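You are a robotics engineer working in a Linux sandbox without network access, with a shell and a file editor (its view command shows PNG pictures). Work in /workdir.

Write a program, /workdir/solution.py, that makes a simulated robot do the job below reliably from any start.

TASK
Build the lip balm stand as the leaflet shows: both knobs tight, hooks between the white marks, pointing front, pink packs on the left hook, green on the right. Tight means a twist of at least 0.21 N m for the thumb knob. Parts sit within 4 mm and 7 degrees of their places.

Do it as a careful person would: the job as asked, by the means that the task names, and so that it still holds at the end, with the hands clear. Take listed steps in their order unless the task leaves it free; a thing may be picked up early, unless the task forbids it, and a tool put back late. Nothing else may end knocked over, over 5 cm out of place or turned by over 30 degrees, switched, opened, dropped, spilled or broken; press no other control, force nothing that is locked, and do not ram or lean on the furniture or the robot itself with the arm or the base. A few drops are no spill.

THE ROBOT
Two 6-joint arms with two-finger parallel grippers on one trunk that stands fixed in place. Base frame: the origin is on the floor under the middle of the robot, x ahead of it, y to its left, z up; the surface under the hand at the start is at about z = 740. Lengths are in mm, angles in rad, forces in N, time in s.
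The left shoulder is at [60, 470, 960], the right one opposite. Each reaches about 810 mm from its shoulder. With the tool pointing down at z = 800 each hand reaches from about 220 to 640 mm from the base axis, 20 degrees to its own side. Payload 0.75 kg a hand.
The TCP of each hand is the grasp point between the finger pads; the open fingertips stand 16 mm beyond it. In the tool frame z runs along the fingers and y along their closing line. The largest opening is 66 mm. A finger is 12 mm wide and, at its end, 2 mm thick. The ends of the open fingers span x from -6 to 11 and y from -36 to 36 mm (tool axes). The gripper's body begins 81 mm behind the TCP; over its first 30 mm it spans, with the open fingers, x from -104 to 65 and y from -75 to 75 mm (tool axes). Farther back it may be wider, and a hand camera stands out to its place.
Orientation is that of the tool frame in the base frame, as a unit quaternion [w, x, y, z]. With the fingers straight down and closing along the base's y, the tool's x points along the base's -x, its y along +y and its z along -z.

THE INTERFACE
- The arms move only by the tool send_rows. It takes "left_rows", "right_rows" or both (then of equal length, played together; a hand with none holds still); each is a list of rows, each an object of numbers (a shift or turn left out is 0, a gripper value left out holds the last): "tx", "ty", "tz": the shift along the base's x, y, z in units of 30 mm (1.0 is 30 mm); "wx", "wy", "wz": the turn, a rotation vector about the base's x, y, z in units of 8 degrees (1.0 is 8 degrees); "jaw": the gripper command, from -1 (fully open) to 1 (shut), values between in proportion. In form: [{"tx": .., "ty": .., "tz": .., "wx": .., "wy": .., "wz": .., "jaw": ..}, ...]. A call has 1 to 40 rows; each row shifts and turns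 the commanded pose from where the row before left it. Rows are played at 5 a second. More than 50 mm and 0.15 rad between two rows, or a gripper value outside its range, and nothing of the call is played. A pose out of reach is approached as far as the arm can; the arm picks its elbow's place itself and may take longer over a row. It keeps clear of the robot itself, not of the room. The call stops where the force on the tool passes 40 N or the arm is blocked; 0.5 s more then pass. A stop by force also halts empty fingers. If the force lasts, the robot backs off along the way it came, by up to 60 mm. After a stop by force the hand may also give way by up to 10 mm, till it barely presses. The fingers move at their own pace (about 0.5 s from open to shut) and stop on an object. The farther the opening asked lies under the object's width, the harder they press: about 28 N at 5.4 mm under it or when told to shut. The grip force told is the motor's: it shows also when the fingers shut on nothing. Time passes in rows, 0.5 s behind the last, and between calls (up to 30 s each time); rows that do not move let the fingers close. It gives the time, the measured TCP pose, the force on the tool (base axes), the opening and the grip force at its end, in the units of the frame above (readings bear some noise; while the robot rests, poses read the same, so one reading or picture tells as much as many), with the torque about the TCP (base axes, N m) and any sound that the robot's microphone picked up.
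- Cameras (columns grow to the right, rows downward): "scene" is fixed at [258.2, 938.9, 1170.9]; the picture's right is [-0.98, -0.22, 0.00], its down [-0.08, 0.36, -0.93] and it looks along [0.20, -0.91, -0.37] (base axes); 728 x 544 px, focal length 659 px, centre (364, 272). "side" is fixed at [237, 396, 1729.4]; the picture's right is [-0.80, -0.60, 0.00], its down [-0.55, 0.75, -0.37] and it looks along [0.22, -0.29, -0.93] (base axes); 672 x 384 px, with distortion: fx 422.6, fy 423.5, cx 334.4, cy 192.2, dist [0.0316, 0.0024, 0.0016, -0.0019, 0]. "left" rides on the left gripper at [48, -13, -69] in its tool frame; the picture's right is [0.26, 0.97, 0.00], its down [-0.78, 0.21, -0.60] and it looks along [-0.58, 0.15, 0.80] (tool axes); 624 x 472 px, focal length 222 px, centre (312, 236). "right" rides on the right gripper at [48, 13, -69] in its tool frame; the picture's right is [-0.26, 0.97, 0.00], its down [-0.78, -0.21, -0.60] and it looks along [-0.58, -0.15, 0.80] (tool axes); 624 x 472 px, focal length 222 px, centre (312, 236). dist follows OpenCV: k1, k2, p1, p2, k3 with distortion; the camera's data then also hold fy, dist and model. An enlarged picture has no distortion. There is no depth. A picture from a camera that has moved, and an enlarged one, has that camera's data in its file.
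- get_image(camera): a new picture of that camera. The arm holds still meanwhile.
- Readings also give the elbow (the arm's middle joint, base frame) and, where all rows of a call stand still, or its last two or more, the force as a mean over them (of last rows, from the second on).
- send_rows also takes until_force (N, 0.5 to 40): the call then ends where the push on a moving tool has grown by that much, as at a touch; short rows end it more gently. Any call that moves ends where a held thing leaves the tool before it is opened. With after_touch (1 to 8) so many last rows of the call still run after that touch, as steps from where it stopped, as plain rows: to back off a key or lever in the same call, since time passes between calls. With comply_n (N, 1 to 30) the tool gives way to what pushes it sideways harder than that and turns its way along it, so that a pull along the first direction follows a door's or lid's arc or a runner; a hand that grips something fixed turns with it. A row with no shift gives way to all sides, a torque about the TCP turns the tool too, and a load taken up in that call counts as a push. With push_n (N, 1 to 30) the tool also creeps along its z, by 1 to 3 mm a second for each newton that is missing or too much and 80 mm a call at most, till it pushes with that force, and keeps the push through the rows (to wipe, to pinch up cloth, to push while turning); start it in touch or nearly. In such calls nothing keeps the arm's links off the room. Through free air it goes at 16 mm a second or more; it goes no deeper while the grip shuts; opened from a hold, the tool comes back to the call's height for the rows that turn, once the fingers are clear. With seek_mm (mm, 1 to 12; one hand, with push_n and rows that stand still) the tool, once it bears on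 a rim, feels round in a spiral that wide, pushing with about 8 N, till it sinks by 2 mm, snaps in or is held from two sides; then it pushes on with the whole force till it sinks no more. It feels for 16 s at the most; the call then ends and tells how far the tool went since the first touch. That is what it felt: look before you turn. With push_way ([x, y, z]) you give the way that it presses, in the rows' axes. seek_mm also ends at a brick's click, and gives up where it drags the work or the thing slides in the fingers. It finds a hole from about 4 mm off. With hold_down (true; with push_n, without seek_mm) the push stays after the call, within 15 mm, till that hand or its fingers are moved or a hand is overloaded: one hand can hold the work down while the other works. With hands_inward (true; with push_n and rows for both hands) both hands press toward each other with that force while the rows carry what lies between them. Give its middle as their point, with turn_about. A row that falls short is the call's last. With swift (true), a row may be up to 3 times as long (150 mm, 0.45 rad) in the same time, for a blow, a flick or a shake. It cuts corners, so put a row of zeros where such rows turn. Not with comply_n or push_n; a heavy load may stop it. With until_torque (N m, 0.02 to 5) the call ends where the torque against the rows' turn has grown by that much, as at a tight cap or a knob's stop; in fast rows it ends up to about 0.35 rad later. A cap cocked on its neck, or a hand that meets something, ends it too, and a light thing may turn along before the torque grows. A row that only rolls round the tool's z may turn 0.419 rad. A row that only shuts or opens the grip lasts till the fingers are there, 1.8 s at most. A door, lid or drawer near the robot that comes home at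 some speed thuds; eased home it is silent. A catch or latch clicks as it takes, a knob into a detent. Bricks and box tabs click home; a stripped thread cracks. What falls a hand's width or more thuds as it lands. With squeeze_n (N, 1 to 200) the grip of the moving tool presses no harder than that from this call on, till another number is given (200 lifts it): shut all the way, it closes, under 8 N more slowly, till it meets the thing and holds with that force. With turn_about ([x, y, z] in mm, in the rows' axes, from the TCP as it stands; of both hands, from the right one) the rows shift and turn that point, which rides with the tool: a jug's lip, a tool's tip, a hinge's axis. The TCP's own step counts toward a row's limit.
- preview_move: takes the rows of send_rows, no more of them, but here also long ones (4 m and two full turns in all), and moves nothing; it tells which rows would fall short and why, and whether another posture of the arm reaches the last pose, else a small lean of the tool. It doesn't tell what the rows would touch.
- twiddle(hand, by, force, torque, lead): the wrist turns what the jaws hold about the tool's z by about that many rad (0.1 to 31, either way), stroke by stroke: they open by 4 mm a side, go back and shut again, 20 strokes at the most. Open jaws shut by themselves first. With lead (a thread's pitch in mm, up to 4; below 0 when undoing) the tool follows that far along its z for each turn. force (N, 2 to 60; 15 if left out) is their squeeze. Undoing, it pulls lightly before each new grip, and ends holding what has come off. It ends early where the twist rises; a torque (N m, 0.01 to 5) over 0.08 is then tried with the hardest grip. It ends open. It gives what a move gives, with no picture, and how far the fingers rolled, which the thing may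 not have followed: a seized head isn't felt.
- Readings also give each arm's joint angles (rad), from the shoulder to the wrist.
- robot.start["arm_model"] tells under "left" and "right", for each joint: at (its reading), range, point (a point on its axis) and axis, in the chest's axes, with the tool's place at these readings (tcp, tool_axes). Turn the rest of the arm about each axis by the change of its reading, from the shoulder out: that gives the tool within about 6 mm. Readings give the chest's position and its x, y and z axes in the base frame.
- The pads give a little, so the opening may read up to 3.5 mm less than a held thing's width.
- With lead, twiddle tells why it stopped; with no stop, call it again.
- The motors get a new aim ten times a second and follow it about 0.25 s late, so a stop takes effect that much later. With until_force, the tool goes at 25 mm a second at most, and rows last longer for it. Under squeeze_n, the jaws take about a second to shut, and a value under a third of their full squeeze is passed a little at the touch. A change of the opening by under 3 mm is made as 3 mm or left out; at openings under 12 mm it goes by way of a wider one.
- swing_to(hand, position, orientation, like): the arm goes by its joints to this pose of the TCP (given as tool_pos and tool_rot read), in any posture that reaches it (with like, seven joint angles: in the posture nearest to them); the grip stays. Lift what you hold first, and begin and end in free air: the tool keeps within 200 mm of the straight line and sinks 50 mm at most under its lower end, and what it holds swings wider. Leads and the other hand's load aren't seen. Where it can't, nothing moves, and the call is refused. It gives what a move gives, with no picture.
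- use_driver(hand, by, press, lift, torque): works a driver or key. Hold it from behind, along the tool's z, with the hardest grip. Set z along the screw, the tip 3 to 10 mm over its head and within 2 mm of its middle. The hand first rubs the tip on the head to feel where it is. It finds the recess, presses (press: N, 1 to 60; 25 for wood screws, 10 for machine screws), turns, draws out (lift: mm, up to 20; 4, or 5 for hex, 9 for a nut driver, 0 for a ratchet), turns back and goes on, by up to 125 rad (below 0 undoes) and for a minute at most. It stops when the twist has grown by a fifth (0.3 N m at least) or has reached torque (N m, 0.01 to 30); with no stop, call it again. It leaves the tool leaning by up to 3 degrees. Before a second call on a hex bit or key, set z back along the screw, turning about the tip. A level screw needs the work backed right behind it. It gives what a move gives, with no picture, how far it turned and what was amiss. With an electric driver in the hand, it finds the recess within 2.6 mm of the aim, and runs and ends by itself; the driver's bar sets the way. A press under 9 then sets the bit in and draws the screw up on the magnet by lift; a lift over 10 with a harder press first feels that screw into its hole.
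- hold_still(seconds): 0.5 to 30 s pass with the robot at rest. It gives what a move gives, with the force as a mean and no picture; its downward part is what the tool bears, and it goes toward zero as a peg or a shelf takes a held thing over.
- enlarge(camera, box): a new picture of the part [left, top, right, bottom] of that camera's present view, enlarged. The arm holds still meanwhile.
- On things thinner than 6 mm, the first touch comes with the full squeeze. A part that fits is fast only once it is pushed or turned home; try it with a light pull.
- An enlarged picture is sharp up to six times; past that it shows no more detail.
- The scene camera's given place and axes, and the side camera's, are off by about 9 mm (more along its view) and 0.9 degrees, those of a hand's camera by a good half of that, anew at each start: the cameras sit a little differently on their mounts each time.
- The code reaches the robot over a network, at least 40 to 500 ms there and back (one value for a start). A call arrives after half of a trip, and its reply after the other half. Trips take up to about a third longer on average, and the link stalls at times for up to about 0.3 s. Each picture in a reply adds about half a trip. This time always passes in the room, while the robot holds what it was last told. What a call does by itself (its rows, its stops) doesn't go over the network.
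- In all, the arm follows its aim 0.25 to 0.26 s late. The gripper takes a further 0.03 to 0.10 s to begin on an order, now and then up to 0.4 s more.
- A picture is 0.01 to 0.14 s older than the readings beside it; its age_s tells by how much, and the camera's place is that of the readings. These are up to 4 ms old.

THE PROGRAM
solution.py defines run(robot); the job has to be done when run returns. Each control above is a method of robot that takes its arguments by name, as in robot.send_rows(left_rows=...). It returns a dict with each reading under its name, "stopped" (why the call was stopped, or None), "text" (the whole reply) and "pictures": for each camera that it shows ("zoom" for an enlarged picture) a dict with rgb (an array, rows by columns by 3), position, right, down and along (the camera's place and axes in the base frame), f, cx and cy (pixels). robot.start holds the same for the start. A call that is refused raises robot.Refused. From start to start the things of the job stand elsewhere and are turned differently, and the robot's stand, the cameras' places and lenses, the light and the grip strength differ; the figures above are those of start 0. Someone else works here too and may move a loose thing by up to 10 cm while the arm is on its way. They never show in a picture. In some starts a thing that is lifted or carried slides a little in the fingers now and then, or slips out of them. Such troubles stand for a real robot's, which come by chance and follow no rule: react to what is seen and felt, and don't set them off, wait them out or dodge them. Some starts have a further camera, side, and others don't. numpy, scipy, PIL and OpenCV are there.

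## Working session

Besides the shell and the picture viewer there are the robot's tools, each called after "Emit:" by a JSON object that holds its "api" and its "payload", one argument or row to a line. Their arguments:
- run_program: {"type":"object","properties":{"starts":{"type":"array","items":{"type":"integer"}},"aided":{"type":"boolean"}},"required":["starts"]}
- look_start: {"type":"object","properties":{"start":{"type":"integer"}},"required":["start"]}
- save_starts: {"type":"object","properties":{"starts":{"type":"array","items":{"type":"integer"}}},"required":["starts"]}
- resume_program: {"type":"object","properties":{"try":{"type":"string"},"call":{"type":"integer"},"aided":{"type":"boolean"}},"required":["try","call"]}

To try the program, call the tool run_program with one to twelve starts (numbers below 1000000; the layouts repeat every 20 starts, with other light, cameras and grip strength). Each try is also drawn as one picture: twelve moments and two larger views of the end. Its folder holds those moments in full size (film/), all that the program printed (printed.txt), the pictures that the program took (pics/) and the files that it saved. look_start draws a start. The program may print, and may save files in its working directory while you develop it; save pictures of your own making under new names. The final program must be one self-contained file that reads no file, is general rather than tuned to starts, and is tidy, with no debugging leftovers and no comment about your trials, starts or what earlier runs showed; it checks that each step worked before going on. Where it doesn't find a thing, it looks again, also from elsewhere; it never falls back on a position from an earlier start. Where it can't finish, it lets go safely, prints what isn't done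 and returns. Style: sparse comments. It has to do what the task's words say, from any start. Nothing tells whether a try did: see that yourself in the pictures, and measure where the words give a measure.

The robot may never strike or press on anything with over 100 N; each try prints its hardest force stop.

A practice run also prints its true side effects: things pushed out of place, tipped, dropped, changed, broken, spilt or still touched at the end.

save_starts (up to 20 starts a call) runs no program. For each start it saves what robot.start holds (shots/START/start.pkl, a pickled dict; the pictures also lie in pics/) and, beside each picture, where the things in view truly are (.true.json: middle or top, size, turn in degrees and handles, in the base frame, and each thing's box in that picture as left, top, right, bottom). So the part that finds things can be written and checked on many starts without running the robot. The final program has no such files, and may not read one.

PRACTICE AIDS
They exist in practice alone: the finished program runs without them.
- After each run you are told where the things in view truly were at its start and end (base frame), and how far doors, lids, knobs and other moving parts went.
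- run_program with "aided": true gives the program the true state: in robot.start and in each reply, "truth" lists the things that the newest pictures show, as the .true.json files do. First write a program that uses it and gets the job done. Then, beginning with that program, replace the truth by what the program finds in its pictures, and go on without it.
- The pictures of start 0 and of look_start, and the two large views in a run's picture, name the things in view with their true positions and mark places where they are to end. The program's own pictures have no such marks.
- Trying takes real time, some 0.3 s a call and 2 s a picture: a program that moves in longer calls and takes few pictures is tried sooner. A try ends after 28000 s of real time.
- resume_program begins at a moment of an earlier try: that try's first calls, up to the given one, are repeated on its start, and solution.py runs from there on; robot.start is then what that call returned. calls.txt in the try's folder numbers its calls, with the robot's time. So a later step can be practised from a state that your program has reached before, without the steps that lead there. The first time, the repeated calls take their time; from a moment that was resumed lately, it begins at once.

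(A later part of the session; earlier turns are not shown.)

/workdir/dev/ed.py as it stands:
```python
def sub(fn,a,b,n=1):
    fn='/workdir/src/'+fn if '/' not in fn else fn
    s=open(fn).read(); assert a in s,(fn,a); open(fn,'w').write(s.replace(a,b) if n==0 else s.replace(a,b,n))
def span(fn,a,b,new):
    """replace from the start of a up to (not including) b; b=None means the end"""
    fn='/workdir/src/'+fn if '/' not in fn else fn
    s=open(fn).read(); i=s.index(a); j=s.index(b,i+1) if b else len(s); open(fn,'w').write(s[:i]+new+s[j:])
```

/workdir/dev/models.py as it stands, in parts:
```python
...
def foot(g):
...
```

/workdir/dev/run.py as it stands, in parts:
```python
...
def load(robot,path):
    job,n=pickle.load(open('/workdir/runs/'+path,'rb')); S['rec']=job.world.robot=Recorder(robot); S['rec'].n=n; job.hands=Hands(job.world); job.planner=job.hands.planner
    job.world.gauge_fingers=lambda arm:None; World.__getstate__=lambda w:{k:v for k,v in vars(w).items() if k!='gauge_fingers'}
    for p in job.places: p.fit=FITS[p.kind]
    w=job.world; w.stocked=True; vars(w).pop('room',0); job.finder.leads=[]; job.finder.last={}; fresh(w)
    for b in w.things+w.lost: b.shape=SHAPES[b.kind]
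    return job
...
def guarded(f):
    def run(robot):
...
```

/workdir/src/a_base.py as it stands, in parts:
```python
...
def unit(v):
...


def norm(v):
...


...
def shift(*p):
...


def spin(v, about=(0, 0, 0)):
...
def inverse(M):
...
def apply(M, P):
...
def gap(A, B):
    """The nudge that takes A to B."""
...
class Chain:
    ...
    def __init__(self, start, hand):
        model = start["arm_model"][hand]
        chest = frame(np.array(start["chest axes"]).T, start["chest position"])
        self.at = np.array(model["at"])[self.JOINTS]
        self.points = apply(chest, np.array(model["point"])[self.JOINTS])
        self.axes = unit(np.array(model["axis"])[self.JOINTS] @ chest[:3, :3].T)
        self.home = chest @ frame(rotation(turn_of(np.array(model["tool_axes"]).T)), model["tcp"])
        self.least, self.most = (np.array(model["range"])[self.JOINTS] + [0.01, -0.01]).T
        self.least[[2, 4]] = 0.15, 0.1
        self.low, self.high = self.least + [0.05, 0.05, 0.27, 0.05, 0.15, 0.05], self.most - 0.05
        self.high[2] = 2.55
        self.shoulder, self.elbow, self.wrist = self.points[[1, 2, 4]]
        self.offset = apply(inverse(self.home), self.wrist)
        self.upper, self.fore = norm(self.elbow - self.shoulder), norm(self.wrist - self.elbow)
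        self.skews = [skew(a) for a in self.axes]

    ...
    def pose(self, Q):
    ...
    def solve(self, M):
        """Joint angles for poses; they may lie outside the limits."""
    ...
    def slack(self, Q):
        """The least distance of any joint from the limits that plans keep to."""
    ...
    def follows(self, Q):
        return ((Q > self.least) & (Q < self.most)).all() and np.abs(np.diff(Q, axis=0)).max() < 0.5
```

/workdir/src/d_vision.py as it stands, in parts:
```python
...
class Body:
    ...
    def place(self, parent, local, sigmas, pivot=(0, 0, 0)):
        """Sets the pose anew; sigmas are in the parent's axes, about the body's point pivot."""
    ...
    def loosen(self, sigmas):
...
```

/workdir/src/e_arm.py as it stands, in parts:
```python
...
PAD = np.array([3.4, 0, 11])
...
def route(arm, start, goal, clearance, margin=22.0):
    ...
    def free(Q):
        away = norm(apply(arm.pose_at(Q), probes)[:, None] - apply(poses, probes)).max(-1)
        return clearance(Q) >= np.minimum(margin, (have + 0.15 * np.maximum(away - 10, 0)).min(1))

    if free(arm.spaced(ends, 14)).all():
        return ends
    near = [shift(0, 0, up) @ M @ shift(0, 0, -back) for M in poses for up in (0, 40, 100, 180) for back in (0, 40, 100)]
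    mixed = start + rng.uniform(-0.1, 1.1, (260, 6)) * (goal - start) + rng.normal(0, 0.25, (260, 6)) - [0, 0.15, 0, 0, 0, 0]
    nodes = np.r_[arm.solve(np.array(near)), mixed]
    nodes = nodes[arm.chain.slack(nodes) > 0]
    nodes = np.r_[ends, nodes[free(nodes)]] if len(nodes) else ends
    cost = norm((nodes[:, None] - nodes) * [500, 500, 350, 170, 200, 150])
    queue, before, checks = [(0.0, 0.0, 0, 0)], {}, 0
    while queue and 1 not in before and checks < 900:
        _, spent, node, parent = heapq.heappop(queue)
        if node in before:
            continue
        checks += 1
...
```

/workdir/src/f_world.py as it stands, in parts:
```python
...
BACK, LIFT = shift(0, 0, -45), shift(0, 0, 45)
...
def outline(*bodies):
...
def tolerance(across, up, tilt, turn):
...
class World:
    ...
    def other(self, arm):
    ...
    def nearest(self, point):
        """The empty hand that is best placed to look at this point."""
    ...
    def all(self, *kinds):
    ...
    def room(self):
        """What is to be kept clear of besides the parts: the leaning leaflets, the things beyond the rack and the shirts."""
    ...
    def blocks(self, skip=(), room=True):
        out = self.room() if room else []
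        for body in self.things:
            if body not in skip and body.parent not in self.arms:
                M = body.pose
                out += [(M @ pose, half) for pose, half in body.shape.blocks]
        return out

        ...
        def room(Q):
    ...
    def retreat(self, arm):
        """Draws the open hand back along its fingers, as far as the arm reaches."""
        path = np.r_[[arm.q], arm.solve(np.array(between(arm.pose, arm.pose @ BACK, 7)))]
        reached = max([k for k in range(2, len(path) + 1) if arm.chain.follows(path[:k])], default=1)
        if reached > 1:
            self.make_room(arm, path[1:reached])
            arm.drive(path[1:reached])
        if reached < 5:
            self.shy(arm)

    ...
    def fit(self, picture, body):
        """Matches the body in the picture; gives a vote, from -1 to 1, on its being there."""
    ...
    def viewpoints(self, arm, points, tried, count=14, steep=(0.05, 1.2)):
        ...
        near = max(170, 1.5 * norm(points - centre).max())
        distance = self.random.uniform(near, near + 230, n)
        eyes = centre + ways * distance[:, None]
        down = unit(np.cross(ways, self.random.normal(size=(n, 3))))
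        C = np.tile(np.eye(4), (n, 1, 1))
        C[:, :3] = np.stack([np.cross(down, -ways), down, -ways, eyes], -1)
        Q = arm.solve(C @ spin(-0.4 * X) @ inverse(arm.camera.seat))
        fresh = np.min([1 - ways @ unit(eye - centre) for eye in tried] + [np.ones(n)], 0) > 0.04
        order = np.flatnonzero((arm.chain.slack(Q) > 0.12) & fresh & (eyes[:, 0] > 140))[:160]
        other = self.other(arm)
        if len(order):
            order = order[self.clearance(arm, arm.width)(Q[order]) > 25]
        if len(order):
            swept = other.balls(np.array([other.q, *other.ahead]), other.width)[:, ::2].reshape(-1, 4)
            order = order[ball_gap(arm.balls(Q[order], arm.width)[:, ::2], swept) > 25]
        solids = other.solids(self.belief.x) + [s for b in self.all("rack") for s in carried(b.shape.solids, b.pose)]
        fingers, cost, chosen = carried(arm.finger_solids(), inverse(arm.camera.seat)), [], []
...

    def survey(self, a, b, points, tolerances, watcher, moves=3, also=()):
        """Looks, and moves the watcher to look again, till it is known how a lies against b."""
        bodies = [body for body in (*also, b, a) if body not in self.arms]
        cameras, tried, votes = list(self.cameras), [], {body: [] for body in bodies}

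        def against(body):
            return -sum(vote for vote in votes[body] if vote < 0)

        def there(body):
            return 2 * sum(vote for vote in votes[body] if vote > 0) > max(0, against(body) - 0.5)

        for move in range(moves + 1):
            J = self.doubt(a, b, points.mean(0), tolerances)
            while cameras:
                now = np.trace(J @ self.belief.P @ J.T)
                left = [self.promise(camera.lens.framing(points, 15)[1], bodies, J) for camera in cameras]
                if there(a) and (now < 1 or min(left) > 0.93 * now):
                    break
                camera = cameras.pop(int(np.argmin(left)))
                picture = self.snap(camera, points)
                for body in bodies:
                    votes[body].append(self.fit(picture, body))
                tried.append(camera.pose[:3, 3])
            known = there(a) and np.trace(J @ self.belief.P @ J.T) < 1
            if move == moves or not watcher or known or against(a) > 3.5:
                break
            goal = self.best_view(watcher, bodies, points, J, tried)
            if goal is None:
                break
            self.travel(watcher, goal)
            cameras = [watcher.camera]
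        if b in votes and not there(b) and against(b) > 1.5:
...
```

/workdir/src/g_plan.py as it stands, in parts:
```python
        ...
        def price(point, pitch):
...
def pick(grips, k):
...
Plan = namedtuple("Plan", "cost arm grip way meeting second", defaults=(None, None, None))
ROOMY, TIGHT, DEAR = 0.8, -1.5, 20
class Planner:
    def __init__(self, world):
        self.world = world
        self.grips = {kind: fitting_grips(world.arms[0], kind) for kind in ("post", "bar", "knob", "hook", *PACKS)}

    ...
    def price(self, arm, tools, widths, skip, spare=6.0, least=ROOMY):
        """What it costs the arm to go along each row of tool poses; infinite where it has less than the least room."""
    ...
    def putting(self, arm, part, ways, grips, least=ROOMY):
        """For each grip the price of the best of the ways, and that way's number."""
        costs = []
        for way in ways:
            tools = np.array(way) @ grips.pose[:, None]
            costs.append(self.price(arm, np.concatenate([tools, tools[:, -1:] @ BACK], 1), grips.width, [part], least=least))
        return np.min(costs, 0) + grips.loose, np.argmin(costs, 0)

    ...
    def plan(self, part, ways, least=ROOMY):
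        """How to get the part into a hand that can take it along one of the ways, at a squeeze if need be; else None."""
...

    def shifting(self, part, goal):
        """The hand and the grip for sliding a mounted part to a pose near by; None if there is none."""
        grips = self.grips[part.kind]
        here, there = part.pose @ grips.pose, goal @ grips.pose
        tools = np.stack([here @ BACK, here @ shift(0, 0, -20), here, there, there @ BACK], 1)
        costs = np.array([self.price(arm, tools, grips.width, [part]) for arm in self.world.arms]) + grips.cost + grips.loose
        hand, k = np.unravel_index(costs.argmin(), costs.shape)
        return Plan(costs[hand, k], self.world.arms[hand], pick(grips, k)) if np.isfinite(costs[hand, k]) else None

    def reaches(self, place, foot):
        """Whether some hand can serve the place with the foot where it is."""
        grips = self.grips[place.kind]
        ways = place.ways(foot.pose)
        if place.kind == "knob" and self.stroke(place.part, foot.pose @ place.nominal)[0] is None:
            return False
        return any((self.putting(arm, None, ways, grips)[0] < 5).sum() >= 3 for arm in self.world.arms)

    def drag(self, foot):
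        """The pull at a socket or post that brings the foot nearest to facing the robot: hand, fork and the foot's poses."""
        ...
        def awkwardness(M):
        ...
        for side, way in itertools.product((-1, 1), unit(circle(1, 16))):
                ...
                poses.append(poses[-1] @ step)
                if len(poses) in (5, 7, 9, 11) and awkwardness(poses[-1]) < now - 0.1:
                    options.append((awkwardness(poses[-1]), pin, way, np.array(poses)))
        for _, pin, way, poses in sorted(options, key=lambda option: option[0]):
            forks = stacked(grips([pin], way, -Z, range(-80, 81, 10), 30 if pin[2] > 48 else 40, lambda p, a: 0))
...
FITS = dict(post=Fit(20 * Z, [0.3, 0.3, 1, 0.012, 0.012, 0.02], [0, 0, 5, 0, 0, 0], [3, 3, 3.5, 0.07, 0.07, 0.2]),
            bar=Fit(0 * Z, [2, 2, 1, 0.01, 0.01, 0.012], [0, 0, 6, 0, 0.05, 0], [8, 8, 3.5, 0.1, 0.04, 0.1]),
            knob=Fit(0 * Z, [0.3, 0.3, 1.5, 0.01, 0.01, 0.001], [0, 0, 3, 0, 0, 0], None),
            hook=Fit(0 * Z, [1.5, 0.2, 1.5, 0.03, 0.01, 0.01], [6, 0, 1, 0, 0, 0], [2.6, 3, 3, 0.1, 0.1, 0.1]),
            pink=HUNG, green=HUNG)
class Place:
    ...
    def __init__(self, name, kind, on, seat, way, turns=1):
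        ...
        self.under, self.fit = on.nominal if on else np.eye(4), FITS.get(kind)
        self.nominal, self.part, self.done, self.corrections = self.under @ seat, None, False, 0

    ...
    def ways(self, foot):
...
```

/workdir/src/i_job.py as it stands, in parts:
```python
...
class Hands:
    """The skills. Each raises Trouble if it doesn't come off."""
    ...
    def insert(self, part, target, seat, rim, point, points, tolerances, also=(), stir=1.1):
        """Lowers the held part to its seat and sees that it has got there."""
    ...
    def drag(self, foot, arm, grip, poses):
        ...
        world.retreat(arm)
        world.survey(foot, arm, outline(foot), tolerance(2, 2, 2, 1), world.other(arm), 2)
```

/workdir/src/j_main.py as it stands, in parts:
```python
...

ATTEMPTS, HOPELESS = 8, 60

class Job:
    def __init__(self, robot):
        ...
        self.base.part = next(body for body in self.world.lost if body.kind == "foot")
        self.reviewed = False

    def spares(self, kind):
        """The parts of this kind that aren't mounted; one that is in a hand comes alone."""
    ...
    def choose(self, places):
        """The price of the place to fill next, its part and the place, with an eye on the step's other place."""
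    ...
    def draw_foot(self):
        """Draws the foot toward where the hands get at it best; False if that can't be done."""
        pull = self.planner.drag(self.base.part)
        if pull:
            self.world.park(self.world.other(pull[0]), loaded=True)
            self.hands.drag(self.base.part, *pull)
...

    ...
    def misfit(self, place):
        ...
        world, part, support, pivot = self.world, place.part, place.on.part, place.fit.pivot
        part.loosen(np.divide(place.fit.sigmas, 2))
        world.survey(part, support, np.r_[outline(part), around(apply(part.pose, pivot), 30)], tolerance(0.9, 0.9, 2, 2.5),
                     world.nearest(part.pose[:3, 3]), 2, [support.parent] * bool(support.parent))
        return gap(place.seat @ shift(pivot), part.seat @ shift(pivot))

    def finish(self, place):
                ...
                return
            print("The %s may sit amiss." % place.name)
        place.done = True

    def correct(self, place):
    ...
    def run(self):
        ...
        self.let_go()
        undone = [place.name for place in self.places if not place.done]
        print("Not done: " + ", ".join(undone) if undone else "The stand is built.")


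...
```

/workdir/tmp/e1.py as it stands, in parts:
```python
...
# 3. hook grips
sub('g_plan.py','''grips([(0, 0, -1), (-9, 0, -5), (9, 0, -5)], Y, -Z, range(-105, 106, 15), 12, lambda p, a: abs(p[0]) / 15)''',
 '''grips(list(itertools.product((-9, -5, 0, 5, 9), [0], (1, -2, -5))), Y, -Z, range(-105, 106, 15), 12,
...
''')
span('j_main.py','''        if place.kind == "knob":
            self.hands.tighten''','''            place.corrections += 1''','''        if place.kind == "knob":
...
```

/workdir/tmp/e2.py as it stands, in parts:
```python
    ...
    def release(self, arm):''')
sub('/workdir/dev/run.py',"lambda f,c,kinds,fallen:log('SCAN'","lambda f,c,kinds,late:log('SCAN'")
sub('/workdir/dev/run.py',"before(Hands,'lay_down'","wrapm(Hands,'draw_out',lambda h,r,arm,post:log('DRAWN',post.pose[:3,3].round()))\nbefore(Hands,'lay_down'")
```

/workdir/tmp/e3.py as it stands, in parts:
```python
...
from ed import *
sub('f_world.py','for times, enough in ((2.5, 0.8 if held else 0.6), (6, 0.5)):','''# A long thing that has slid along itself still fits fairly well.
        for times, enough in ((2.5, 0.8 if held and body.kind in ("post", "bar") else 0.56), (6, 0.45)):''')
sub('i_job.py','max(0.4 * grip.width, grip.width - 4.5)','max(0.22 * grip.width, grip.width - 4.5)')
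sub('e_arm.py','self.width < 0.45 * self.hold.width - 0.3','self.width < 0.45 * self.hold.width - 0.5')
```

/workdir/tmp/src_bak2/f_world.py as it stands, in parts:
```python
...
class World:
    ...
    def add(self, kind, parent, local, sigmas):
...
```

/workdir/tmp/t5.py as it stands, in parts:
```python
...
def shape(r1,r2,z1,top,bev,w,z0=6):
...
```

```bash
cd /workdir; export OMP_NUM_THREADS=1; python3 - <<'E'
import sys; sys.path.insert(0,'dev')
from ed import *
sub('a_base.py',"self.least[[2, 4]] = 0.15, 0.1\n        self.low, self.high = self.least + [0.05, 0.05, 0.27, 0.05, 0.15, 0.05], self.most - 0.05",
    "self.least[[2, 4]] = 0.22, 0.1\n        self.low, self.high = self.least + [0.05, 0.05, 0.2, 0.05, 0.15, 0.05], self.most - 0.05")
sub('a_base.py',"return ((Q > self.least) & (Q < self.most)).all() and","return ((Q[1:] > self.least) & (Q[1:] < self.most)).all() and")
sub('f_world.py',"""        reached = max([k for k in range(2, len(path) + 1) if arm.chain.follows(path[:k])], default=1)
""","""        bent = path[:, 2] > min(arm.q[2], 0.38)
        reached = max([k for k in range(2, len(path) + 1) if arm.chain.follows(path[:k]) and bent[k - 1]], default=1)
""")
sub('f_world.py',"order = np.flatnonzero((arm.chain.slack(Q) > 0.12) & fresh & (eyes[:, 0] > 140))[:160]",
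    "order = np.flatnonzero((arm.chain.slack(Q) > 0.12) & (Q[:, 2] > 0.65) & fresh & (eyes[:, 0] > 140))[:160]")
sub('e_arm.py',"    nodes = np.r_[arm.solve(np.array(near)), mixed]\n","    nodes = np.r_[arm.solve(np.array(near)), mixed[mixed[:, 2] > 0.6]]\n")
sub('f_world.py',"""        out = self.room() if room else []
        for body in self.things:
            if body not in skip and body.parent not in self.arms:
                M = body.pose
                out += [(M @ pose, half) for pose, half in body.shape.blocks]
""","""        out = self.room() if room else []
        for body in self.things:
            if body not in skip and body.parent not in self.arms:
                M, hangs = body.pose, body.parent in self.all("hook")
                out += [(M @ pose, half + 3 * hangs) for pose, half in body.shape.blocks]
""")
sub('g_plan.py',"""        costs = []
        for way in ways:
            tools = np.array(way) @ grips.pose[:, None]
            costs.append(self.price(arm, np.concatenate([tools, tools[:, -1:] @ BACK], 1), grips.width, [part], least=least))
""","""        costs, widths = [], np.maximum(grips.width, 6)
        for way in ways:
            tools = np.array(way) @ grips.pose[:, None]
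            costs.append(self.price(arm, np.concatenate([tools, tools[:, -1:] @ BACK], 1), widths, [part], least=least))
""")
span('g_plan.py',"    def shifting(self, part, goal):","    def reaches(",'''    def shifting(self, part, goal):
        """The hand and the grip for sliding a mounted part to a pose near by; the closing fingers may turn it that way."""
        grips, turn = self.grips[part.kind], gap(np.eye(4), inverse(part.pose) @ goal)[3:]
        turn, there, plans = turn * min(1, 0.2 / (norm(turn) + 1e-9)), goal @ grips.pose, []
        for least, share, arm in itertools.product((ROOMY, TIGHT), (0, 1), self.world.arms):
            entry = np.array([spin(share * turn, apply(pose, PAD)) @ pose for pose in grips.pose])
            here = part.pose @ entry
            tools = np.stack([here @ BACK, here @ shift(0, 0, -20), here, there, there @ BACK], 1)
            costs = self.price(arm, tools, np.maximum(grips.width, 6), [part], least=least) + grips.cost + grips.loose
            plans.append(Plan(costs.min() + share + DEAR * (least == TIGHT), arm, pick(grips._replace(entry=entry), costs.argmin())))
        return min((plan for plan in plans if np.isfinite(plan.cost)), key=lambda plan: plan.cost, default=None)

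''')
sub('g_plan.py',"""        self.world = world
        self.grips = {kind""","""        self.world, self.futile = world, []
        self.grips = {kind""")
sub('g_plan.py',"""                    options.append((awkwardness(poses[-1]), pin, way, np.array(poses)))
""","""                    shunned = sum(norm(apply(poses[0], pin + 60 * way) - aim) < 40 for aim in self.futile)
                    options.append((awkwardness(poses[-1]) + 0.15 * shunned, pin, way, np.array(poses)))
""")
sub('i_job.py',"""        world.survey(foot, arm, outline(foot), tolerance(2, 2, 2, 1), world.other(arm), 2)""",
"""        world.survey(foot, arm, outline(foot), tolerance(2, 2, 2, 1), world.other(arm), 2)
        start, aim = apply(poses[:2], socket)
        if norm(apply(foot.pose, socket) - start) < 15:
            self.planner.futile.append(start + 60 * unit(aim - start))""")
sub('j_main.py',"ATTEMPTS, HOPELESS = 8, 60","ATTEMPTS, PULLS, HOPELESS = 8, 24, 60")
sub('j_main.py',"        self.reviewed = False\n\n    def spares","        self.reviewed, self.pulls = False, 0\n\n    def spares")
sub('j_main.py',"""        pull = self.planner.drag(self.base.part)
        if pull:
""","""        pull = self.pulls < PULLS and self.planner.drag(self.base.part)
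        if pull:
            self.pulls += 1
""")
sub('j_main.py',"""            print("The %s may sit amiss." % place.name)
        place.done = True
""","""        place.done, place.good = True, good
""")
sub('j_main.py',"undone = [place.name for place in self.places if not place.done]","undone = [place.name for place in self.places if not (place.done and place.good)]")
sub('g_plan.py',"self.nominal, self.part, self.done, self.corrections = self.under @ seat, None, False, 0","self.nominal, self.part, self.done, self.good, self.corrections = self.under @ seat, None, False, False, 0")
sub('/workdir/dev/run.py',"    for p in job.places: p.fit=FITS[p.kind]\n","    vars(job).setdefault('pulls',0)\n    for p in job.places: p.fit=FITS[p.kind]; vars(p).setdefault('good',p.done)\n    for a in job.world.arms: a.chain.least[2]=.22\n")
E
grep -n "room=False\|blocks(" src/h_find.py | cut -c1-160
cat > tmp/pk.py <<'E'
import pickle,sys,glob
sys.path[:0]=['dev',sys.argv[1]]
from j_main import *
for d in sorted(glob.glob('runs/043_start*')):
    out=[]
    for ck in (7,8,9,10):
        job,n=pickle.load(open(f'{d}/ck_{ck}.pkl','rb')); job.hands=Hands(job.world); job.planner=job.hands.planner
        step=next(s for s in job.steps if not all(p.done for p in s)); price,part,place=job.choose([p for p in step if not p.done])
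        pl=job.planner.plan(part,place.ways(job.base.part.pose))
        out.append(f"{price:.1f}{'H' if pl and pl.second else ''}")
    print(d[-7:],*out,flush=True)
E
(python3 tmp/pk.py tmp/src_bak6 > tmp/pk_a.txt &  python3 tmp/pk.py src > tmp/pk_b.txt; wait; paste tmp/pk_a.txt tmp/pk_b.txt)
```

```text
186:        others = [(ALOFT @ M, half) for M, half in self.world.blocks(self.world.members(body), room=False)]
284:        for pose in climb(body.shape, [Clues(plot, body.shape.tone) for plot in plots], centre, world.blocks(), world.random):Traceback (most recent call last):
  File "/workdir/tmp/pk.py", line 8, in <module>
    step=next(s for s in job.steps if not all(p.done for p in s)); price,part,place=job.choose([p for p in step if not p.done])
                                                                                    ~~~~~~~~~~^^^^^^^^^^^^^^^^^^^^^^^^^^^^^^^^^
  File "/workdir/tmp/src_bak6/j_main.py", line 32, in choose
    price, kept = self.cost(part, place), (part.parent, part.local)
                  ~~~~~~~~~^^^^^^^^^^^^^
  File "/workdir/tmp/src_bak6/j_main.py", line 24, in cost
    plan = self.planner.plan(part, place.ways(self.base.part.pose))
  File "/workdir/tmp/src_bak6/g_plan.py", line 193, in plan
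    puts = {arm: self.putting(arm, part, ways, grips, least)[0] + grips.cost for arm in world.arms}
                 ~~~~~~~~~~~~^^^^^^^^^^^^^^^^^^^^^^^^^^^^^^^
  File "/workdir/tmp/src_bak6/g_plan.py", line 142, in putting
    costs.append(self.price(arm, np.concatenate([tools, tools[:, -1:] @ BACK], 1), grips.width, [part], least=least))
                 ~~~~~~~~~~^^^^^^^^^^^^^^^^^^^^^^^^^^^^^^^^^^^^^^^^^^^^^^^^^^^^^^^^^^^^^^^^^^^^^^^^^^^^^^^^^^^^^^^^^
  File "/workdir/tmp/src_bak6/g_plan.py", line 116, in price
    cost, blocks = np.full(len(tools), np.inf), self.world.blocks(skip)
                                                ~~~~~~~~~~~~~~~~~^^^^^^
  File "/workdir/tmp/src_bak6/f_world.py", line 90, in blocks
    out += [(M @ pose, half) for pose, half in body.shape.blocks]
                                               ^^^^^^^^^^
AttributeError: 'Body' object has no attribute 'shape'. Did you mean: 'state'?
Traceback (most recent call last):
  File "/workdir/tmp/pk.py", line 8, in <module>
    step=next(s for s in job.steps if not all(p.done for p in s)); price,part,place=job.choose([p for p in step if not p.done])
                                                                                    ~~~~~~~~~~^^^^^^^^^^^^^^^^^^^^^^^^^^^^^^^^^
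  File "/workdir/src/j_main.py", line 32, in choose
    price, kept = self.cost(part, place), (part.parent, part.local)
                  ~~~~~~~~~^^^^^^^^^^^^^
  File "/workdir/src/j_main.py", line 24, in cost
    plan = self.planner.plan(part, place.ways(self.base.part.pose))
  File "/workdir/src/g_plan.py", line 193, in plan
    puts = {arm: self.putting(arm, part, ways, grips, least)[0] + grips.cost for arm in world.arms}
                 ~~~~~~~~~~~~^^^^^^^^^^^^^^^^^^^^^^^^^^^^^^^
  File "/workdir/src/g_plan.py", line 142, in putting
    costs.append(self.price(arm, np.concatenate([tools, tools[:, -1:] @ BACK], 1), widths, [part], least=least))
                 ~~~~~~~~~~^^^^^^^^^^^^^^^^^^^^^^^^^^^^^^^^^^^^^^^^^^^^^^^^^^^^^^^^^^^^^^^^^^^^^^^^^^^^^^^^^^^^
  File "/workdir/src/g_plan.py", line 116, in price
    cost, blocks = np.full(len(tools), np.inf), self.world.blocks(skip)
                                                ~~~~~~~~~~~~~~~~~^^^^^^
  File "/workdir/src/f_world.py", line 90, in blocks
    out += [(M @ pose, half + 3 * hangs) for pose, half in body.shape.blocks]
                                                           ^^^^^^^^^^
AttributeError: 'Body' object has no attribute 'shape'. Did you mean: 'state'?
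```

```bash
cd /workdir; export OMP_NUM_THREADS=1; sed -i "s/job,n=pickle.load(open(f'{d}\/ck_{ck}.pkl','rb')); /job,n=pickle.load(open(f'{d}\/ck_{ck}.pkl','rb')); [setattr(b,'shape',SHAPES[b.kind]) for b in job.world.things]; [setattr(a,'shape',hand_shape(a.side)) for a in job.world.arms]; /" tmp/pk.py; (python3 tmp/pk.py tmp/src_bak6 > tmp/pk_a.txt &  python3 tmp/pk.py src > tmp/pk_b.txt; wait; paste tmp/pk_a.txt tmp/pk_b.txt) 2>&1 | tail -14
```

```text
start40 5.6H 8.8H 5.7H 6.3H	start40 5.6H 8.8H 5.7H 6.3H
start41 1.7 2.0 1.8 2.0	start41 1.8 2.0 1.8 2.0
start43 2.3 5.6H 3.3 1.1	start43 2.9 5.6H 1.4 1.1
start45 1.7 2.2 5.0H 1.4	start45 1.9 2.9 5.1H 1.5
start46 5.4H 5.6H 1.1 1.4	start46 5.4H 5.6H 1.1 1.4
start47 1.2 1.4 1.3 1.3	start47 1.2 1.4 1.3 1.3
start48 1.0 1.3 1.6 1.2	start48 1.0 1.3 1.4 1.2
start49 1.8 6.7H 6.9H 5.4H	start49 1.8 6.7H 5.5H 5.5H
start51 1.1 1.2 1.1 1.7	start51 1.1 1.2 1.2 1.7
start52 1.6 1.4 1.1 1.3	start52 1.6 1.4 1.1 1.3
start53 1.1 1.5 2.2 1.2	start53 1.1 1.5 2.2 1.2
start54 1.5 1.7 1.3 2.5	start54 1.5 1.7 1.3 2.5
```

```bash
cd /workdir; cat tmp/sol_full.py; cat > solution.py <<'E'
import sys; sys.path[:0]=['/workdir/dev','/workdir/src']
from run import *
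run=guarded(lambda robot: load(robot,'043_start43/ck_11.pkl').run())
E
```

```text
import sys; sys.path.insert(0,'/workdir/dev')
from run import *
@guarded
def run(robot):
    new(robot).run()
```

Emit:
{"api": "resume_program", "payload": {
  "try": "043_start43",
  "call": 1053,
  "aided": true
}}

```text
start 43: the program ran to its end; ended at 1687 s after 9 calls; force stops 0; side effects: none; picture: runs/044_start43/film.png
truly, at the start (base frame, mm): stand foot middle [468.0, 99.0, 764.0], turned -86.0 degrees; square post middle [470.0, 267.0, 748.0], turned -87.0 degrees; square post middle [431.0, 354.0, 748.0], turned -77.0 degrees; cross bar middle [295.0, 93.0, 750.0], turned -72.0 degrees; display hook middle [543.0, -118.0, 787.0], turned -89.0 degrees; lip balm pack middle [344.0, -122.0, 801.0], turned -89.0 degrees; lip balm pack middle [410.0, -204.0, 801.0], turned -89.0 degrees; display hook middle [544.0, -202.0, 787.0], turned -89.0 degrees; lip balm pack middle [345.0, -206.0, 801.0], turned -89.0 degrees; lip balm pack middle [409.0, -120.0, 801.0], turned -89.0 degrees; thumb knob middle [317.0, 244.0, 750.0], turned -8.0 degrees; thumb knob middle [269.0, 395.0, 750.0], turned 10.0 degrees; parts block middle [466.0, -161.0, 768.0], turned -89.0 degrees; lotion pump middle [348.0, 434.0, 815.0], turned 0.0 degrees; lotion pump middle [423.0, 434.0, 815.0], turned 0.0 degrees; lotion pump middle [498.0, 434.0, 815.0], turned 0.0 degrees
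truly, at the end (base frame, mm): stand foot middle [511.0, 58.0, 764.0], turned -85.0 degrees; square post middle [550.0, -36.0, 864.0], turned -176.0 degrees; square post middle [531.0, 158.0, 864.0], turned -84.0 degrees; cross bar middle [540.0, 61.0, 952.0], turned -85.0 degrees; display hook middle [501.0, 15.0, 953.0], turned -85.0 degrees; lip balm pack middle [507.0, 100.0, 904.0], turned -84.0 degrees; lip balm pack middle [478.0, 98.0, 905.0], turned -85.0 degrees; display hook middle [493.0, 99.0, 953.0], turned -85.0 degrees; lip balm pack middle [518.0, 17.0, 904.0], turned -94.0 degrees; lip balm pack middle [487.0, 14.0, 905.0], turned -84.0 degrees; thumb knob middle [549.0, -36.0, 972.0], turned 43.0 degrees; thumb knob middle [531.0, 158.0, 972.0], turned -148.0 degrees; lotion pump middle [348.0, 434.0, 815.0], turned 0.0 degrees; lotion pump middle [423.0, 434.0, 815.0], turned 0.0 degrees; lotion pump middle [498.0, 434.0, 815.0], turned 0.0 degrees; pump rack middle [423.0, 440.0, 785.0], turned -90.0 degrees
The stand is built.
```

```bash
cd /workdir; cut -c1-150 runs/044_start43/log.txt | head -40; cat src/d_vision.py | sed -n '/^class Marks/,$p'
```

```text
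[1053 t0 c2] CHECKPOINT 11 call 1053
[1054 t0 c2]   pic1 left x6.0 bar q0.84 n193 z2.9 d[-0.0 -0.0 -0.4 | 0.0 -0.0 0.0]
[1054 t0 c2]   pic1 left x6.0 hook q0.76 n165 z0.4 d[-0.0 -0.0 -0.0 | -0.1 -0.1 -0.1]
[1054 t0 c2]  survey hook sigma [0.1 0.1 0.1 | 0.3 0.2 0.1] abs[ 1.   2.3 -0.2] rel[ 1.2 -0.1 -0.7]
[1054 t0 c2] MISFIT left hook [-0.4 0.3 -0.2 | 0.9 -0.2 0.0]
[1055 t0 c2]   pic2 scene x5.4 bar q0.75 n128 z1.2 d[-0.0 0.1 -0.1 | -0.0 -0.0 0.0]
[1055 t0 c2]   pic2 scene x5.4 hook q0.77 n200 z1.2 d[0.0 0.0 0.3 | -0.1 -0.2 -0.1]
[1055 t0 c2]  survey hook sigma [0.1 0.2 0.1 | 0.2 0.2 0.2] abs[ 1.1  2.6 -0. ] rel[ 1.3  0.2 -0.5]
[1055 t0 c2] MISFIT right hook [-0.5 -0.0 0.2 | 1.2 -0.7 0.4]
[1056 t0 c2]   pic3 right x2.8 bar q0.68 n119 z0.7 d[-0.3 0.2 -0.0 | 0.1 -0.1 -0.0]
[1056 t0 c2]   pic3 right x2.8 hook q0.76 n46 z1.1 d[-0.1 0.1 0.1 | 0.0 -0.0 -0.1]
[1056 t0 c2]   pic3 right x2.8 pink q0.77 n152 z0.4 d[-0.4 0.2 0.3 | -0.2 -0.0 -0.3]
[1056 t0 c2]  survey pink sigma [0.2 0.8 0.2 | 0.6 0.2 0.2] abs[-0.2 -0.2  0.9] rel[-1.3 -2.6  1.2]
[1056 t0 c2] MISFIT rear pink pack [1.4 -0.8 0.9 | -3.5 -1.5 0.5]
[1057 t0 c3]   pic4 right x1.8 bar q0.77 n138 z1.4 d[-0.0 -0.1 -0.0 | 0.0 -0.0 0.0]
[1057 t0 c3]   pic4 right x1.8 hook q0.68 n155 z2.6 d[-0.3 -0.2 0.7 | 0.0 -0.1 -0.1]
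[1057 t0 c3]   pic4 right x1.8 green q0.57 n192 z2.3 d[0.7 0.1 0.1 | -0.0 -3.3 0.9]
[1057 t0 c3]  survey green sigma [0.2 0.5 0.3 | 0.4 0.1 0.4] abs[-2.5  2.5  1.2] rel[-3.8 -0.6  1.3]
[1057 t0 c3] MISFIT rear green pack [-0.1 -0.6 1.0 | -3.0 0.7 -3.3]
[1058 t0 c3]   pic5 left x5.6 bar q0.86 n201 z1.2 d[0.0 -0.0 -0.1 | 0.0 0.0 0.0]
[1058 t0 c3]   pic5 left x5.6 hook q0.74 n155 z0.7 d[-0.0 0.0 0.0 | -0.0 -0.0 0.0]
[1058 t0 c3]   pic5 left x5.6 pink q0.71 n294 z0.4 d[-0.0 0.1 -0.3 | 0.1 -0.1 -0.0]
[1058 t0 c3]  survey pink sigma [0.5 0.2 0.3 | 0.2 0.2 0.3] abs[0.  1.8 0.6] rel[-1.  -0.6  0.8]
[1058 t0 c3] MISFIT front pink pack [-0.5 0.2 0.8 | -2.7 -0.2 0.1]
[1059 t0 c3]   pic6 left x6.0 bar q0.83 n114 z0.8 d[0.0 0.0 -0.0 | -0.0 0.0 0.0]
[1059 t0 c3]   pic6 left x6.0 hook q0.54 n101 z1.4 d[0.1 0.2 -0.0 | -0.0 0.0 -0.1]
[1059 t0 c3]   pic6 left x6.0 hook q0.73 n101 z0.5 d[0.5 0.6 -0.1 | -0.1 -0.9 0.2]
[1059 t0 c3]   pic6 left x6.0 green q0.68 n155 z0.8 d[0.3 -0.0 0.2 | 0.5 -0.2 -0.2]
[1059 t0 c3]  survey green sigma [0.6 0.3 0.3 | 0.3 0.6 0.5] abs[0.3 2.1 0.3] rel[-1.  -0.7  0.4]
[1059 t0 c3] MISFIT front green pack [-0.3 1.1 0.5 | -2.9 0.5 0.9]
[1062 t1687 c3] SCORE post [ 97. 30.7 124. ]y-91t0 [-97.9 28.6 124. ]y1t0 | bar [ -0.5 29.2 212. ]y0t0 | knob [ 97. 29.7 232. ]y128t0 [-97.9 28.6 232.
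[1062 t1687 c3] END
class Marks:
    """Evenly spread points on the edges of a body that a picture shows, for a state x + basis @ z."""

    def __init__(self, picture, body, solids, x, basis, most=300):
        (C, Jc), (M, Jm) = picture.camera.state(x), body.state(x)
        shape, view = body.shape, inverse(C) @ M
        eye = inverse(view)[:3, 3]
        a, b, out, visible, polarity = shape.lines(eye)
        shown = np.flatnonzero(visible)
        counts = np.maximum(2, (norm(b - a)[shown] / 0.5).astype(int))
        edge, count = np.repeat(shown, counts), np.repeat(counts, counts)
        share = (np.arange(len(edge)) - np.repeat(np.cumsum(counts) - counts, counts) + 0.5) / count
        points = a[edge] + (b - a)[edge] * share[:, None]
        seen = apply(view, points)
        run = picture.pixel(apply(view, points + (b - a)[edge] / count[:, None])) - picture.pixel(seen)
        length = np.cumsum(np.r_[0, norm(run) * picture.inside(seen)])
        self.step = max(5, length[-1] / most)
        k = np.flatnonzero(np.diff(np.floor(length / self.step + 0.5)))
        k = k[~hidden(points[k], eye, shape.solids, -0.05)]
        k = k[~hidden(apply(M, points[k]), C[:3, 3], solids, 0.3)]
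        self.picture, self.body, self.edge, self.share = picture, body, edge[k], share[k]
        self.points, self.pixel = points[k], picture.pixel(seen[k])
        self.normal = unit(run[k, ::-1] * [-1, 1])
        outward = picture.pixel(apply(view, self.points + 0.2 * out[self.edge])) - self.pixel
        self.normal *= np.where((outward * self.normal).sum(1) >= 0, 1, -1)[:, None]
        self.polarity, self.weight = polarity[self.edge], shape.edges[self.edge, 14]
        J = (Jm - lever(M[:3, 3] - C[:3, 3]) @ Jc) @ basis
        arms = self.points @ M[:3, :3].T
        motion = C[:3, :3].T @ (J[:3] + np.cross(J[3:].T, arms[:, None]).transpose(0, 2, 1))
        self.scale = picture.f / seen[k, 2]
        self.flow = (motion[:, :2] - (seen[k, :2] / seen[k, 2:])[..., None] * motion[:, 2:]) * self.scale[:, None, None]
        self.across = np.einsum("ni,nik->nk", self.normal, self.flow)
        self.sigma = np.hypot(0.35, shape.rough * self.scale)
        group, self.piece = shape.edges[self.edge, 16:].astype(int).T
        fellows = np.bincount(group)[group]
        # The marks on one edge share its errors, so a long edge tells little more than a short one.
        self.credit = self.weight * np.minimum(0.7, (0.9 + fellows * self.step / 500) / fellows)
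        self.vote = np.sqrt(self.credit * self.weight)


class Match:
    """Fits bodies' outlines to pictures. pairs holds (picture, body); cover(body, x) gives what may hide it."""

    def __init__(self, belief, pairs, cover):
        self.belief, self.pairs, self.cover, rows = belief, pairs, cover, []
        for picture, body in pairs:
            (C, Jc), (M, Jm) = picture.camera.state(belief.x), body.state(belief.x)
            rows.append((Jm - lever(M[:3, 3] - C[:3, 3]) @ Jc) * np.repeat([1, 100], 3)[:, None])
        J = np.concatenate(rows)
        spread, ways = np.linalg.eigh(J @ belief.P @ J.T)
        self.basis = belief.P @ J.T @ ways[:, spread > 1e-6] / np.sqrt(spread[spread > 1e-6])
        self.z, self.quality, self.count, self.marks = np.zeros(self.basis.shape[1]), 0.0, 0, []

    def sample(self, z):
        x = self.belief.x + self.basis @ z
        marks = [Marks(picture, body, self.cover(body, x), x, self.basis) for picture, body in self.pairs]
        return [m for m in marks if len(m.edge)]

    def search(self, marks, keep, reach):
        """Tries a grid along the ways in which the outline is free to move most."""
        across, votes = np.concatenate([m.across for m in marks]), np.concatenate([m.vote for m in marks])
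        spread, ways = np.linalg.eigh((across.T * votes) @ across / votes.sum())
        sigmas, ways = np.sqrt(np.maximum(spread[::-1], 1e-12)), ways[:, ::-1][:, :5]
        if sigmas[0] * reach < 4:
            return [self.z], max(2.0, sigmas[0] * reach)
        for radius in (2, 3, 4, 6, 8, 11, 15, 20, 28, 40, 56, 80):
            counts = (reach * sigmas[:5] / (0.9 * radius) + 0.35).astype(int)
            if np.prod(2.0 * counts + 1) <= 30000:
                break
        grid = np.stack(np.meshgrid(*[np.arange(-c, c + 1) for c in counts]), -1).reshape(-1, len(counts))
        grid = grid * 0.9 * radius / sigmas[:5]
        grid = grid[norm(grid) <= reach * 1.07].astype(np.float32)
        score, total = 0, 0
        for m in marks:
            k = np.searchsorted(np.cumsum(m.vote), np.arange(0, m.vote.sum() - 1e-6, votes.sum() / min(110, 2 * len(votes))))
            maps, shrink = m.picture.edge_maps(m.body.shape.tone, radius)
            at = (m.pixel[k, :, None] + 0.5).astype(np.float32) + (m.flow[k] @ ways).astype(np.float32) @ grid.T
            u, v = (np.clip(at[:, i] / shrink, 0, maps.shape[2 - i] - 1).astype(np.int32) for i in (0, 1))
            way = np.round(np.arctan2(*m.normal[k].T[::-1]) * 8 / np.pi).astype(int) + 8 * (m.polarity[k] < 0)
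            value, free = maps[way[:, None] % 16, v, u], m.polarity[k] == 0
            if m.body.shape.tone:
                value[free] = 0.5 * np.maximum(value[free], maps[(way[free, None] + 8) % 16, v[free], u[free]])
            score, total = score + value.sum(0), total + len(k)
        score, found = score / total - 0.004 * norm(grid) ** 2, []
        while len(found) < keep and score.max() > -5:
            found.append(grid[score.argmax()])
            score[norm((grid - found[-1]) * sigmas[:5]) < 2 * radius] = -9
        return [ways @ g for g in found], 1.3 * radius + norm(sigmas[5:])

    def settle(self, z, radius, rounds):
        """Draws the outline to the nearest clear edges, from radius pixels down to a fraction of one."""
        for left in range(rounds, 0, -1):
            marks = self.sample(z)
            if sum(len(m.edge) for m in marks) < 8:
                return None
            found = [m.picture.crossings(m, int(2 * radius + 4), m.body.shape.tone) for m in marks]
            places, strengths = (np.concatenate(f) for f in zip(*found))
            across, sigma, credit, votes = (np.concatenate([getattr(m, name) for m in marks])
                                            for name in ("across", "sigma", "credit", "vote"))
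            step, rows = np.zeros_like(z), np.arange(len(places))
            for width in np.geomspace(max(radius, 0.6), max(0.5, radius / 4) if left > 1 else 0.4, 7):
                off = (places - (across @ step)[:, None]) / np.hypot(1.3 * sigma, width)[:, None]
                likely = strengths * np.exp(-0.5 * off * off)
                pick = likely.argmax(1)
                likely, place, strength = likely[rows, pick], places[rows, pick], strengths[rows, pick]
                w = credit * likely / (likely + 0.12) * np.minimum(1, 0.25 + strength) / (sigma ** 2 + 0.09 * width ** 2)
                information = (across.T * w) @ across + np.eye(len(z))
                step = np.linalg.solve(information, across.T @ (w * place) - z)
            z, radius = z + step, max(1.0, radius / 3)
        miss = place - across @ step
        hits = np.exp(-0.5 * miss ** 2 / (1.7 * sigma ** 2 + 0.25)) * np.minimum(1, 2.5 * strength)
        cuts = np.cumsum([len(m.edge) for m in marks])[:-1]
        for m, *found in zip(marks, *(np.split(v, cuts) for v in (hits, miss, w))):
            m.hits, m.miss, m.trust = found
            m.pixel = m.pixel + m.flow @ step
        pieces = np.concatenate([m.piece + 100 * k for k, m in enumerate(marks)])
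        shares = np.bincount(pieces, votes) + 1e-9
        quality = np.exp(np.average(np.log(np.bincount(pieces, votes * hits) / shares + 0.08), weights=shares)) - 0.08
        return dict(z=z, spread=np.linalg.inv(information), quality=quality, marks=marks, count=len(hits))

    def run(self, keep=4, reach=3.2):
        marks = self.sample(self.z)
        self.count = expected = sum(len(m.edge) for m in marks)
        if expected < 8 or not len(self.z):
            return self
        starts, radius = self.search(marks, keep, reach)
        tries = [t for t in (self.settle(z, radius, 2 if radius < 5 else 3) for z in starts) if t]
        if tries:
            scores = np.array([t["quality"] * min(1, t["count"] / expected / 0.7) ** 0.5 - 0.003 * t["z"] @ t["z"] for t in tries])
            best, odds = tries[scores.argmax()], np.exp((scores - scores.max()) / 0.025)
            vars(self).update(self.settle(best["z"], 1.5, 1) or best)
            rivals = np.array([t["z"] - best["z"] for t in tries])
            self.spread = self.spread + (rivals.T * odds) @ rivals / odds.sum()
        return self

    @property
    def x(self):
        return self.belief.x + self.basis @ self.z

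    def apart(self, x):
        """How far, in mm, this match's outline lies from where the state x would have it."""
        m = self.marks[0]
        pixel = m.picture.pixel(apply(inverse(m.picture.camera.state(x)[0]) @ m.body.state(x)[0], m.points))
        return np.percentile(np.abs(((pixel - m.pixel) * m.normal).sum(1)) / m.scale, 95)

    def telling(self):
        """A few edge points fit something or other if they may move far."""
        return self.count >= 14 + 4 * np.clip(self.apart(self.belief.x) - 1, 0, 20)

    def accept(self):
        sizes, ways = np.linalg.eigh(self.spread)
        basis = self.basis @ ways
        self.belief.x += self.basis @ self.z
        self.belief.P += (basis * (np.minimum(sizes, 1.5) - 1)) @ basis.T
```

```bash
cd /workdir; export OMP_NUM_THREADS=1; python3 - <<'E'
import sys; sys.path.insert(0,'dev')
from ed import *
sub('f_world.py',"def survey(self, a, b, points, tolerances, watcher, moves=3, also=()):","def survey(self, a, b, points, tolerances, watcher, moves=3, also=(), views=0):")
sub('f_world.py',"""        for move in range(moves + 1):
            J = self.doubt""","""        def well_seen():
            return there(a) and sum(votes[a]) + against(a) >= 0.9 * views

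        for move in range(moves + 1):
            J = self.doubt""")
sub('f_world.py',"if there(a) and (now < 1 or min(left) > 0.93 * now):","if well_seen() and (now < 1 or min(left) > 0.93 * now):")
sub('f_world.py',"known = there(a) and np.trace","known = well_seen() and np.trace")
sub('j_main.py',"part.loosen(np.divide(place.fit.sigmas, 2))","part.loosen(np.add(place.fit.sigmas, place.fit.stray) / 2)")
sub('j_main.py',"world.nearest(part.pose[:3, 3]), 2, [support.parent] * bool(support.parent))","world.nearest(part.pose[:3, 3]), 3, [support.parent] * bool(support.parent), views=2)")
E
grep -n "def loosen" -B2 -A12 src/*.py | cut -d- -f3- | head -40
```

```text
        self.loosen(sigmas)

src/d_vision.py:43:    def loosen(self, sigmas):
        A = lever(-self.local[:3, :3] @ self.pivot)
        self.belief.P[self.part, self.part] += A @ np.diag(np.square(sigmas)) @ A.T

    def tie(self, camera):
        """Makes a place on the table that has been read off a picture share the errors of that camera."""
        (C, J), P = camera.state(self.belief.x), self.belief.P
        ray = self.local[:3, 3] - C[:3, 3]
        A = lever(ray) @ J
        A[:3], A[3:5] = A[:3] - np.outer(ray / ray[2], A[2]), 0
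        P[self.part] += A @ P
        P[:, self.part] += P @ A.T
```

Emit:
{"api": "resume_program", "payload": {
  "try": "043_start43",
  "call": 1053,
  "aided": true
}}

```text
start 43: the program ran to its end; ended at 1733 s after 54 calls; force stops 0; side effects: none; picture: runs/045_start43/film.png
truly, at the start (base frame, mm): stand foot middle [468.0, 99.0, 764.0], turned -86.0 degrees; square post middle [470.0, 267.0, 748.0], turned -87.0 degrees; square post middle [431.0, 354.0, 748.0], turned -77.0 degrees; cross bar middle [295.0, 93.0, 750.0], turned -72.0 degrees; display hook middle [543.0, -118.0, 787.0], turned -89.0 degrees; lip balm pack middle [344.0, -122.0, 801.0], turned -89.0 degrees; lip balm pack middle [410.0, -204.0, 801.0], turned -89.0 degrees; display hook middle [544.0, -202.0, 787.0], turned -89.0 degrees; lip balm pack middle [345.0, -206.0, 801.0], turned -89.0 degrees; lip balm pack middle [409.0, -120.0, 801.0], turned -89.0 degrees; thumb knob middle [317.0, 244.0, 750.0], turned -8.0 degrees; thumb knob middle [269.0, 395.0, 750.0], turned 10.0 degrees; parts block middle [466.0, -161.0, 768.0], turned -89.0 degrees; lotion pump middle [348.0, 434.0, 815.0], turned 0.0 degrees; lotion pump middle [423.0, 434.0, 815.0], turned 0.0 degrees; lotion pump middle [498.0, 434.0, 815.0], turned 0.0 degrees
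truly, at the end (base frame, mm): stand foot middle [511.0, 58.0, 764.0], turned -85.0 degrees; square post middle [550.0, -36.0, 864.0], turned -176.0 degrees; square post middle [531.0, 158.0, 864.0], turned -84.0 degrees; cross bar middle [540.0, 61.0, 952.0], turned -85.0 degrees; display hook middle [501.0, 15.0, 953.0], turned -85.0 degrees; lip balm pack middle [507.0, 100.0, 904.0], turned -84.0 degrees; lip balm pack middle [478.0, 98.0, 905.0], turned -85.0 degrees; display hook middle [493.0, 99.0, 953.0], turned -85.0 degrees; lip balm pack middle [515.0, 17.0, 904.0], turned -84.0 degrees; lip balm pack middle [486.0, 14.0, 905.0], turned -84.0 degrees; thumb knob middle [549.0, -36.0, 972.0], turned 43.0 degrees; thumb knob middle [531.0, 158.0, 972.0], turned -148.0 degrees; lotion pump middle [348.0, 434.0, 815.0], turned 0.0 degrees; lotion pump middle [423.0, 434.0, 815.0], turned 0.0 degrees; lotion pump middle [498.0, 434.0, 815.0], turned 0.0 degrees; pump rack middle [423.0, 440.0, 785.0], turned -90.0 degrees
The stand is built.
```

```bash
cd /workdir; grep "MISFIT\|CORRECT\|plan\|SCORE\|TROUBLE" runs/045_start43/log.txt | cut -c1-330; cp -r src tmp/src_bak7; cp tmp/sol_full.py solution.py
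```

```text
[1055 t0 c1] MISFIT left hook [-0.5 0.2 -0.1 | 1.0 -0.2 0.1]
[1057 t0 c1] MISFIT right hook [-0.1 -0.2 0.2 | 1.0 -0.6 0.4]
[1059 t0 c2] MISFIT rear pink pack [1.0 -0.6 0.6 | -2.8 1.2 0.4]
[1061 t0 c2] MISFIT rear green pack [-0.0 2.6 0.5 | -3.0 0.6 -10.2]
[1061 t0 c2] plan green 2.2 left at[-16.   0. 104.] z[ 0.5  0.1 -0.9] y[-0.2  1.   0.1]
[1082 t1704 c4] CORRECT rear green pack True
[1084 t1704 c4] MISFIT rear green pack [0.0 0.3 0.2 | -3.4 0.6 0.2]
[1087 t1704 c5] MISFIT front pink pack [0.1 0.3 0.8 | -3.1 -0.9 -0.1]
[1089 t1704 c5] MISFIT front green pack [-0.9 0.9 0.4 | -3.6 -0.1 0.2]
[1091 t1704 c5] MISFIT left hook [-0.3 0.1 0.0 | 1.2 0.1 0.3]
[1093 t1704 c6] MISFIT right hook [-0.2 -0.2 0.2 | 1.7 -0.9 0.1]
[1098 t1719 c8] MISFIT rear pink pack [0.4 0.5 -0.1 | -3.4 0.1 0.3]
[1100 t1719 c8] MISFIT rear green pack [-0.0 0.2 0.5 | -3.4 0.8 0.2]
[1102 t1719 c9] MISFIT front pink pack [-0.2 0.4 0.7 | -3.0 -1.2 -0.5]
[1104 t1719 c9] MISFIT front green pack [-0.5 0.7 0.5 | -3.5 0.4 0.6]
[1107 t1733 c9] SCORE post [ 97. 30.7 124. ]y-91t0 [-97.9 28.6 124. ]y1t0 | bar [ -0.5 29.2 212. ]y0t0 | knob [ 97. 29.7 232. ]y128t0 [-97.9 28.6 232. ]y-63t0 | hook [ 42. -13.7 213. ]y0t3 [-42.4 -14.4 213. ]y0t3 | pack [ 41.2 0.4 164. ]y1t1 [ 41.7 -28.7 165. ]y1t1 [-42.2 -0.3 164. ]y1t1 [-42.7 -29.4 165. ]y0t1
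```

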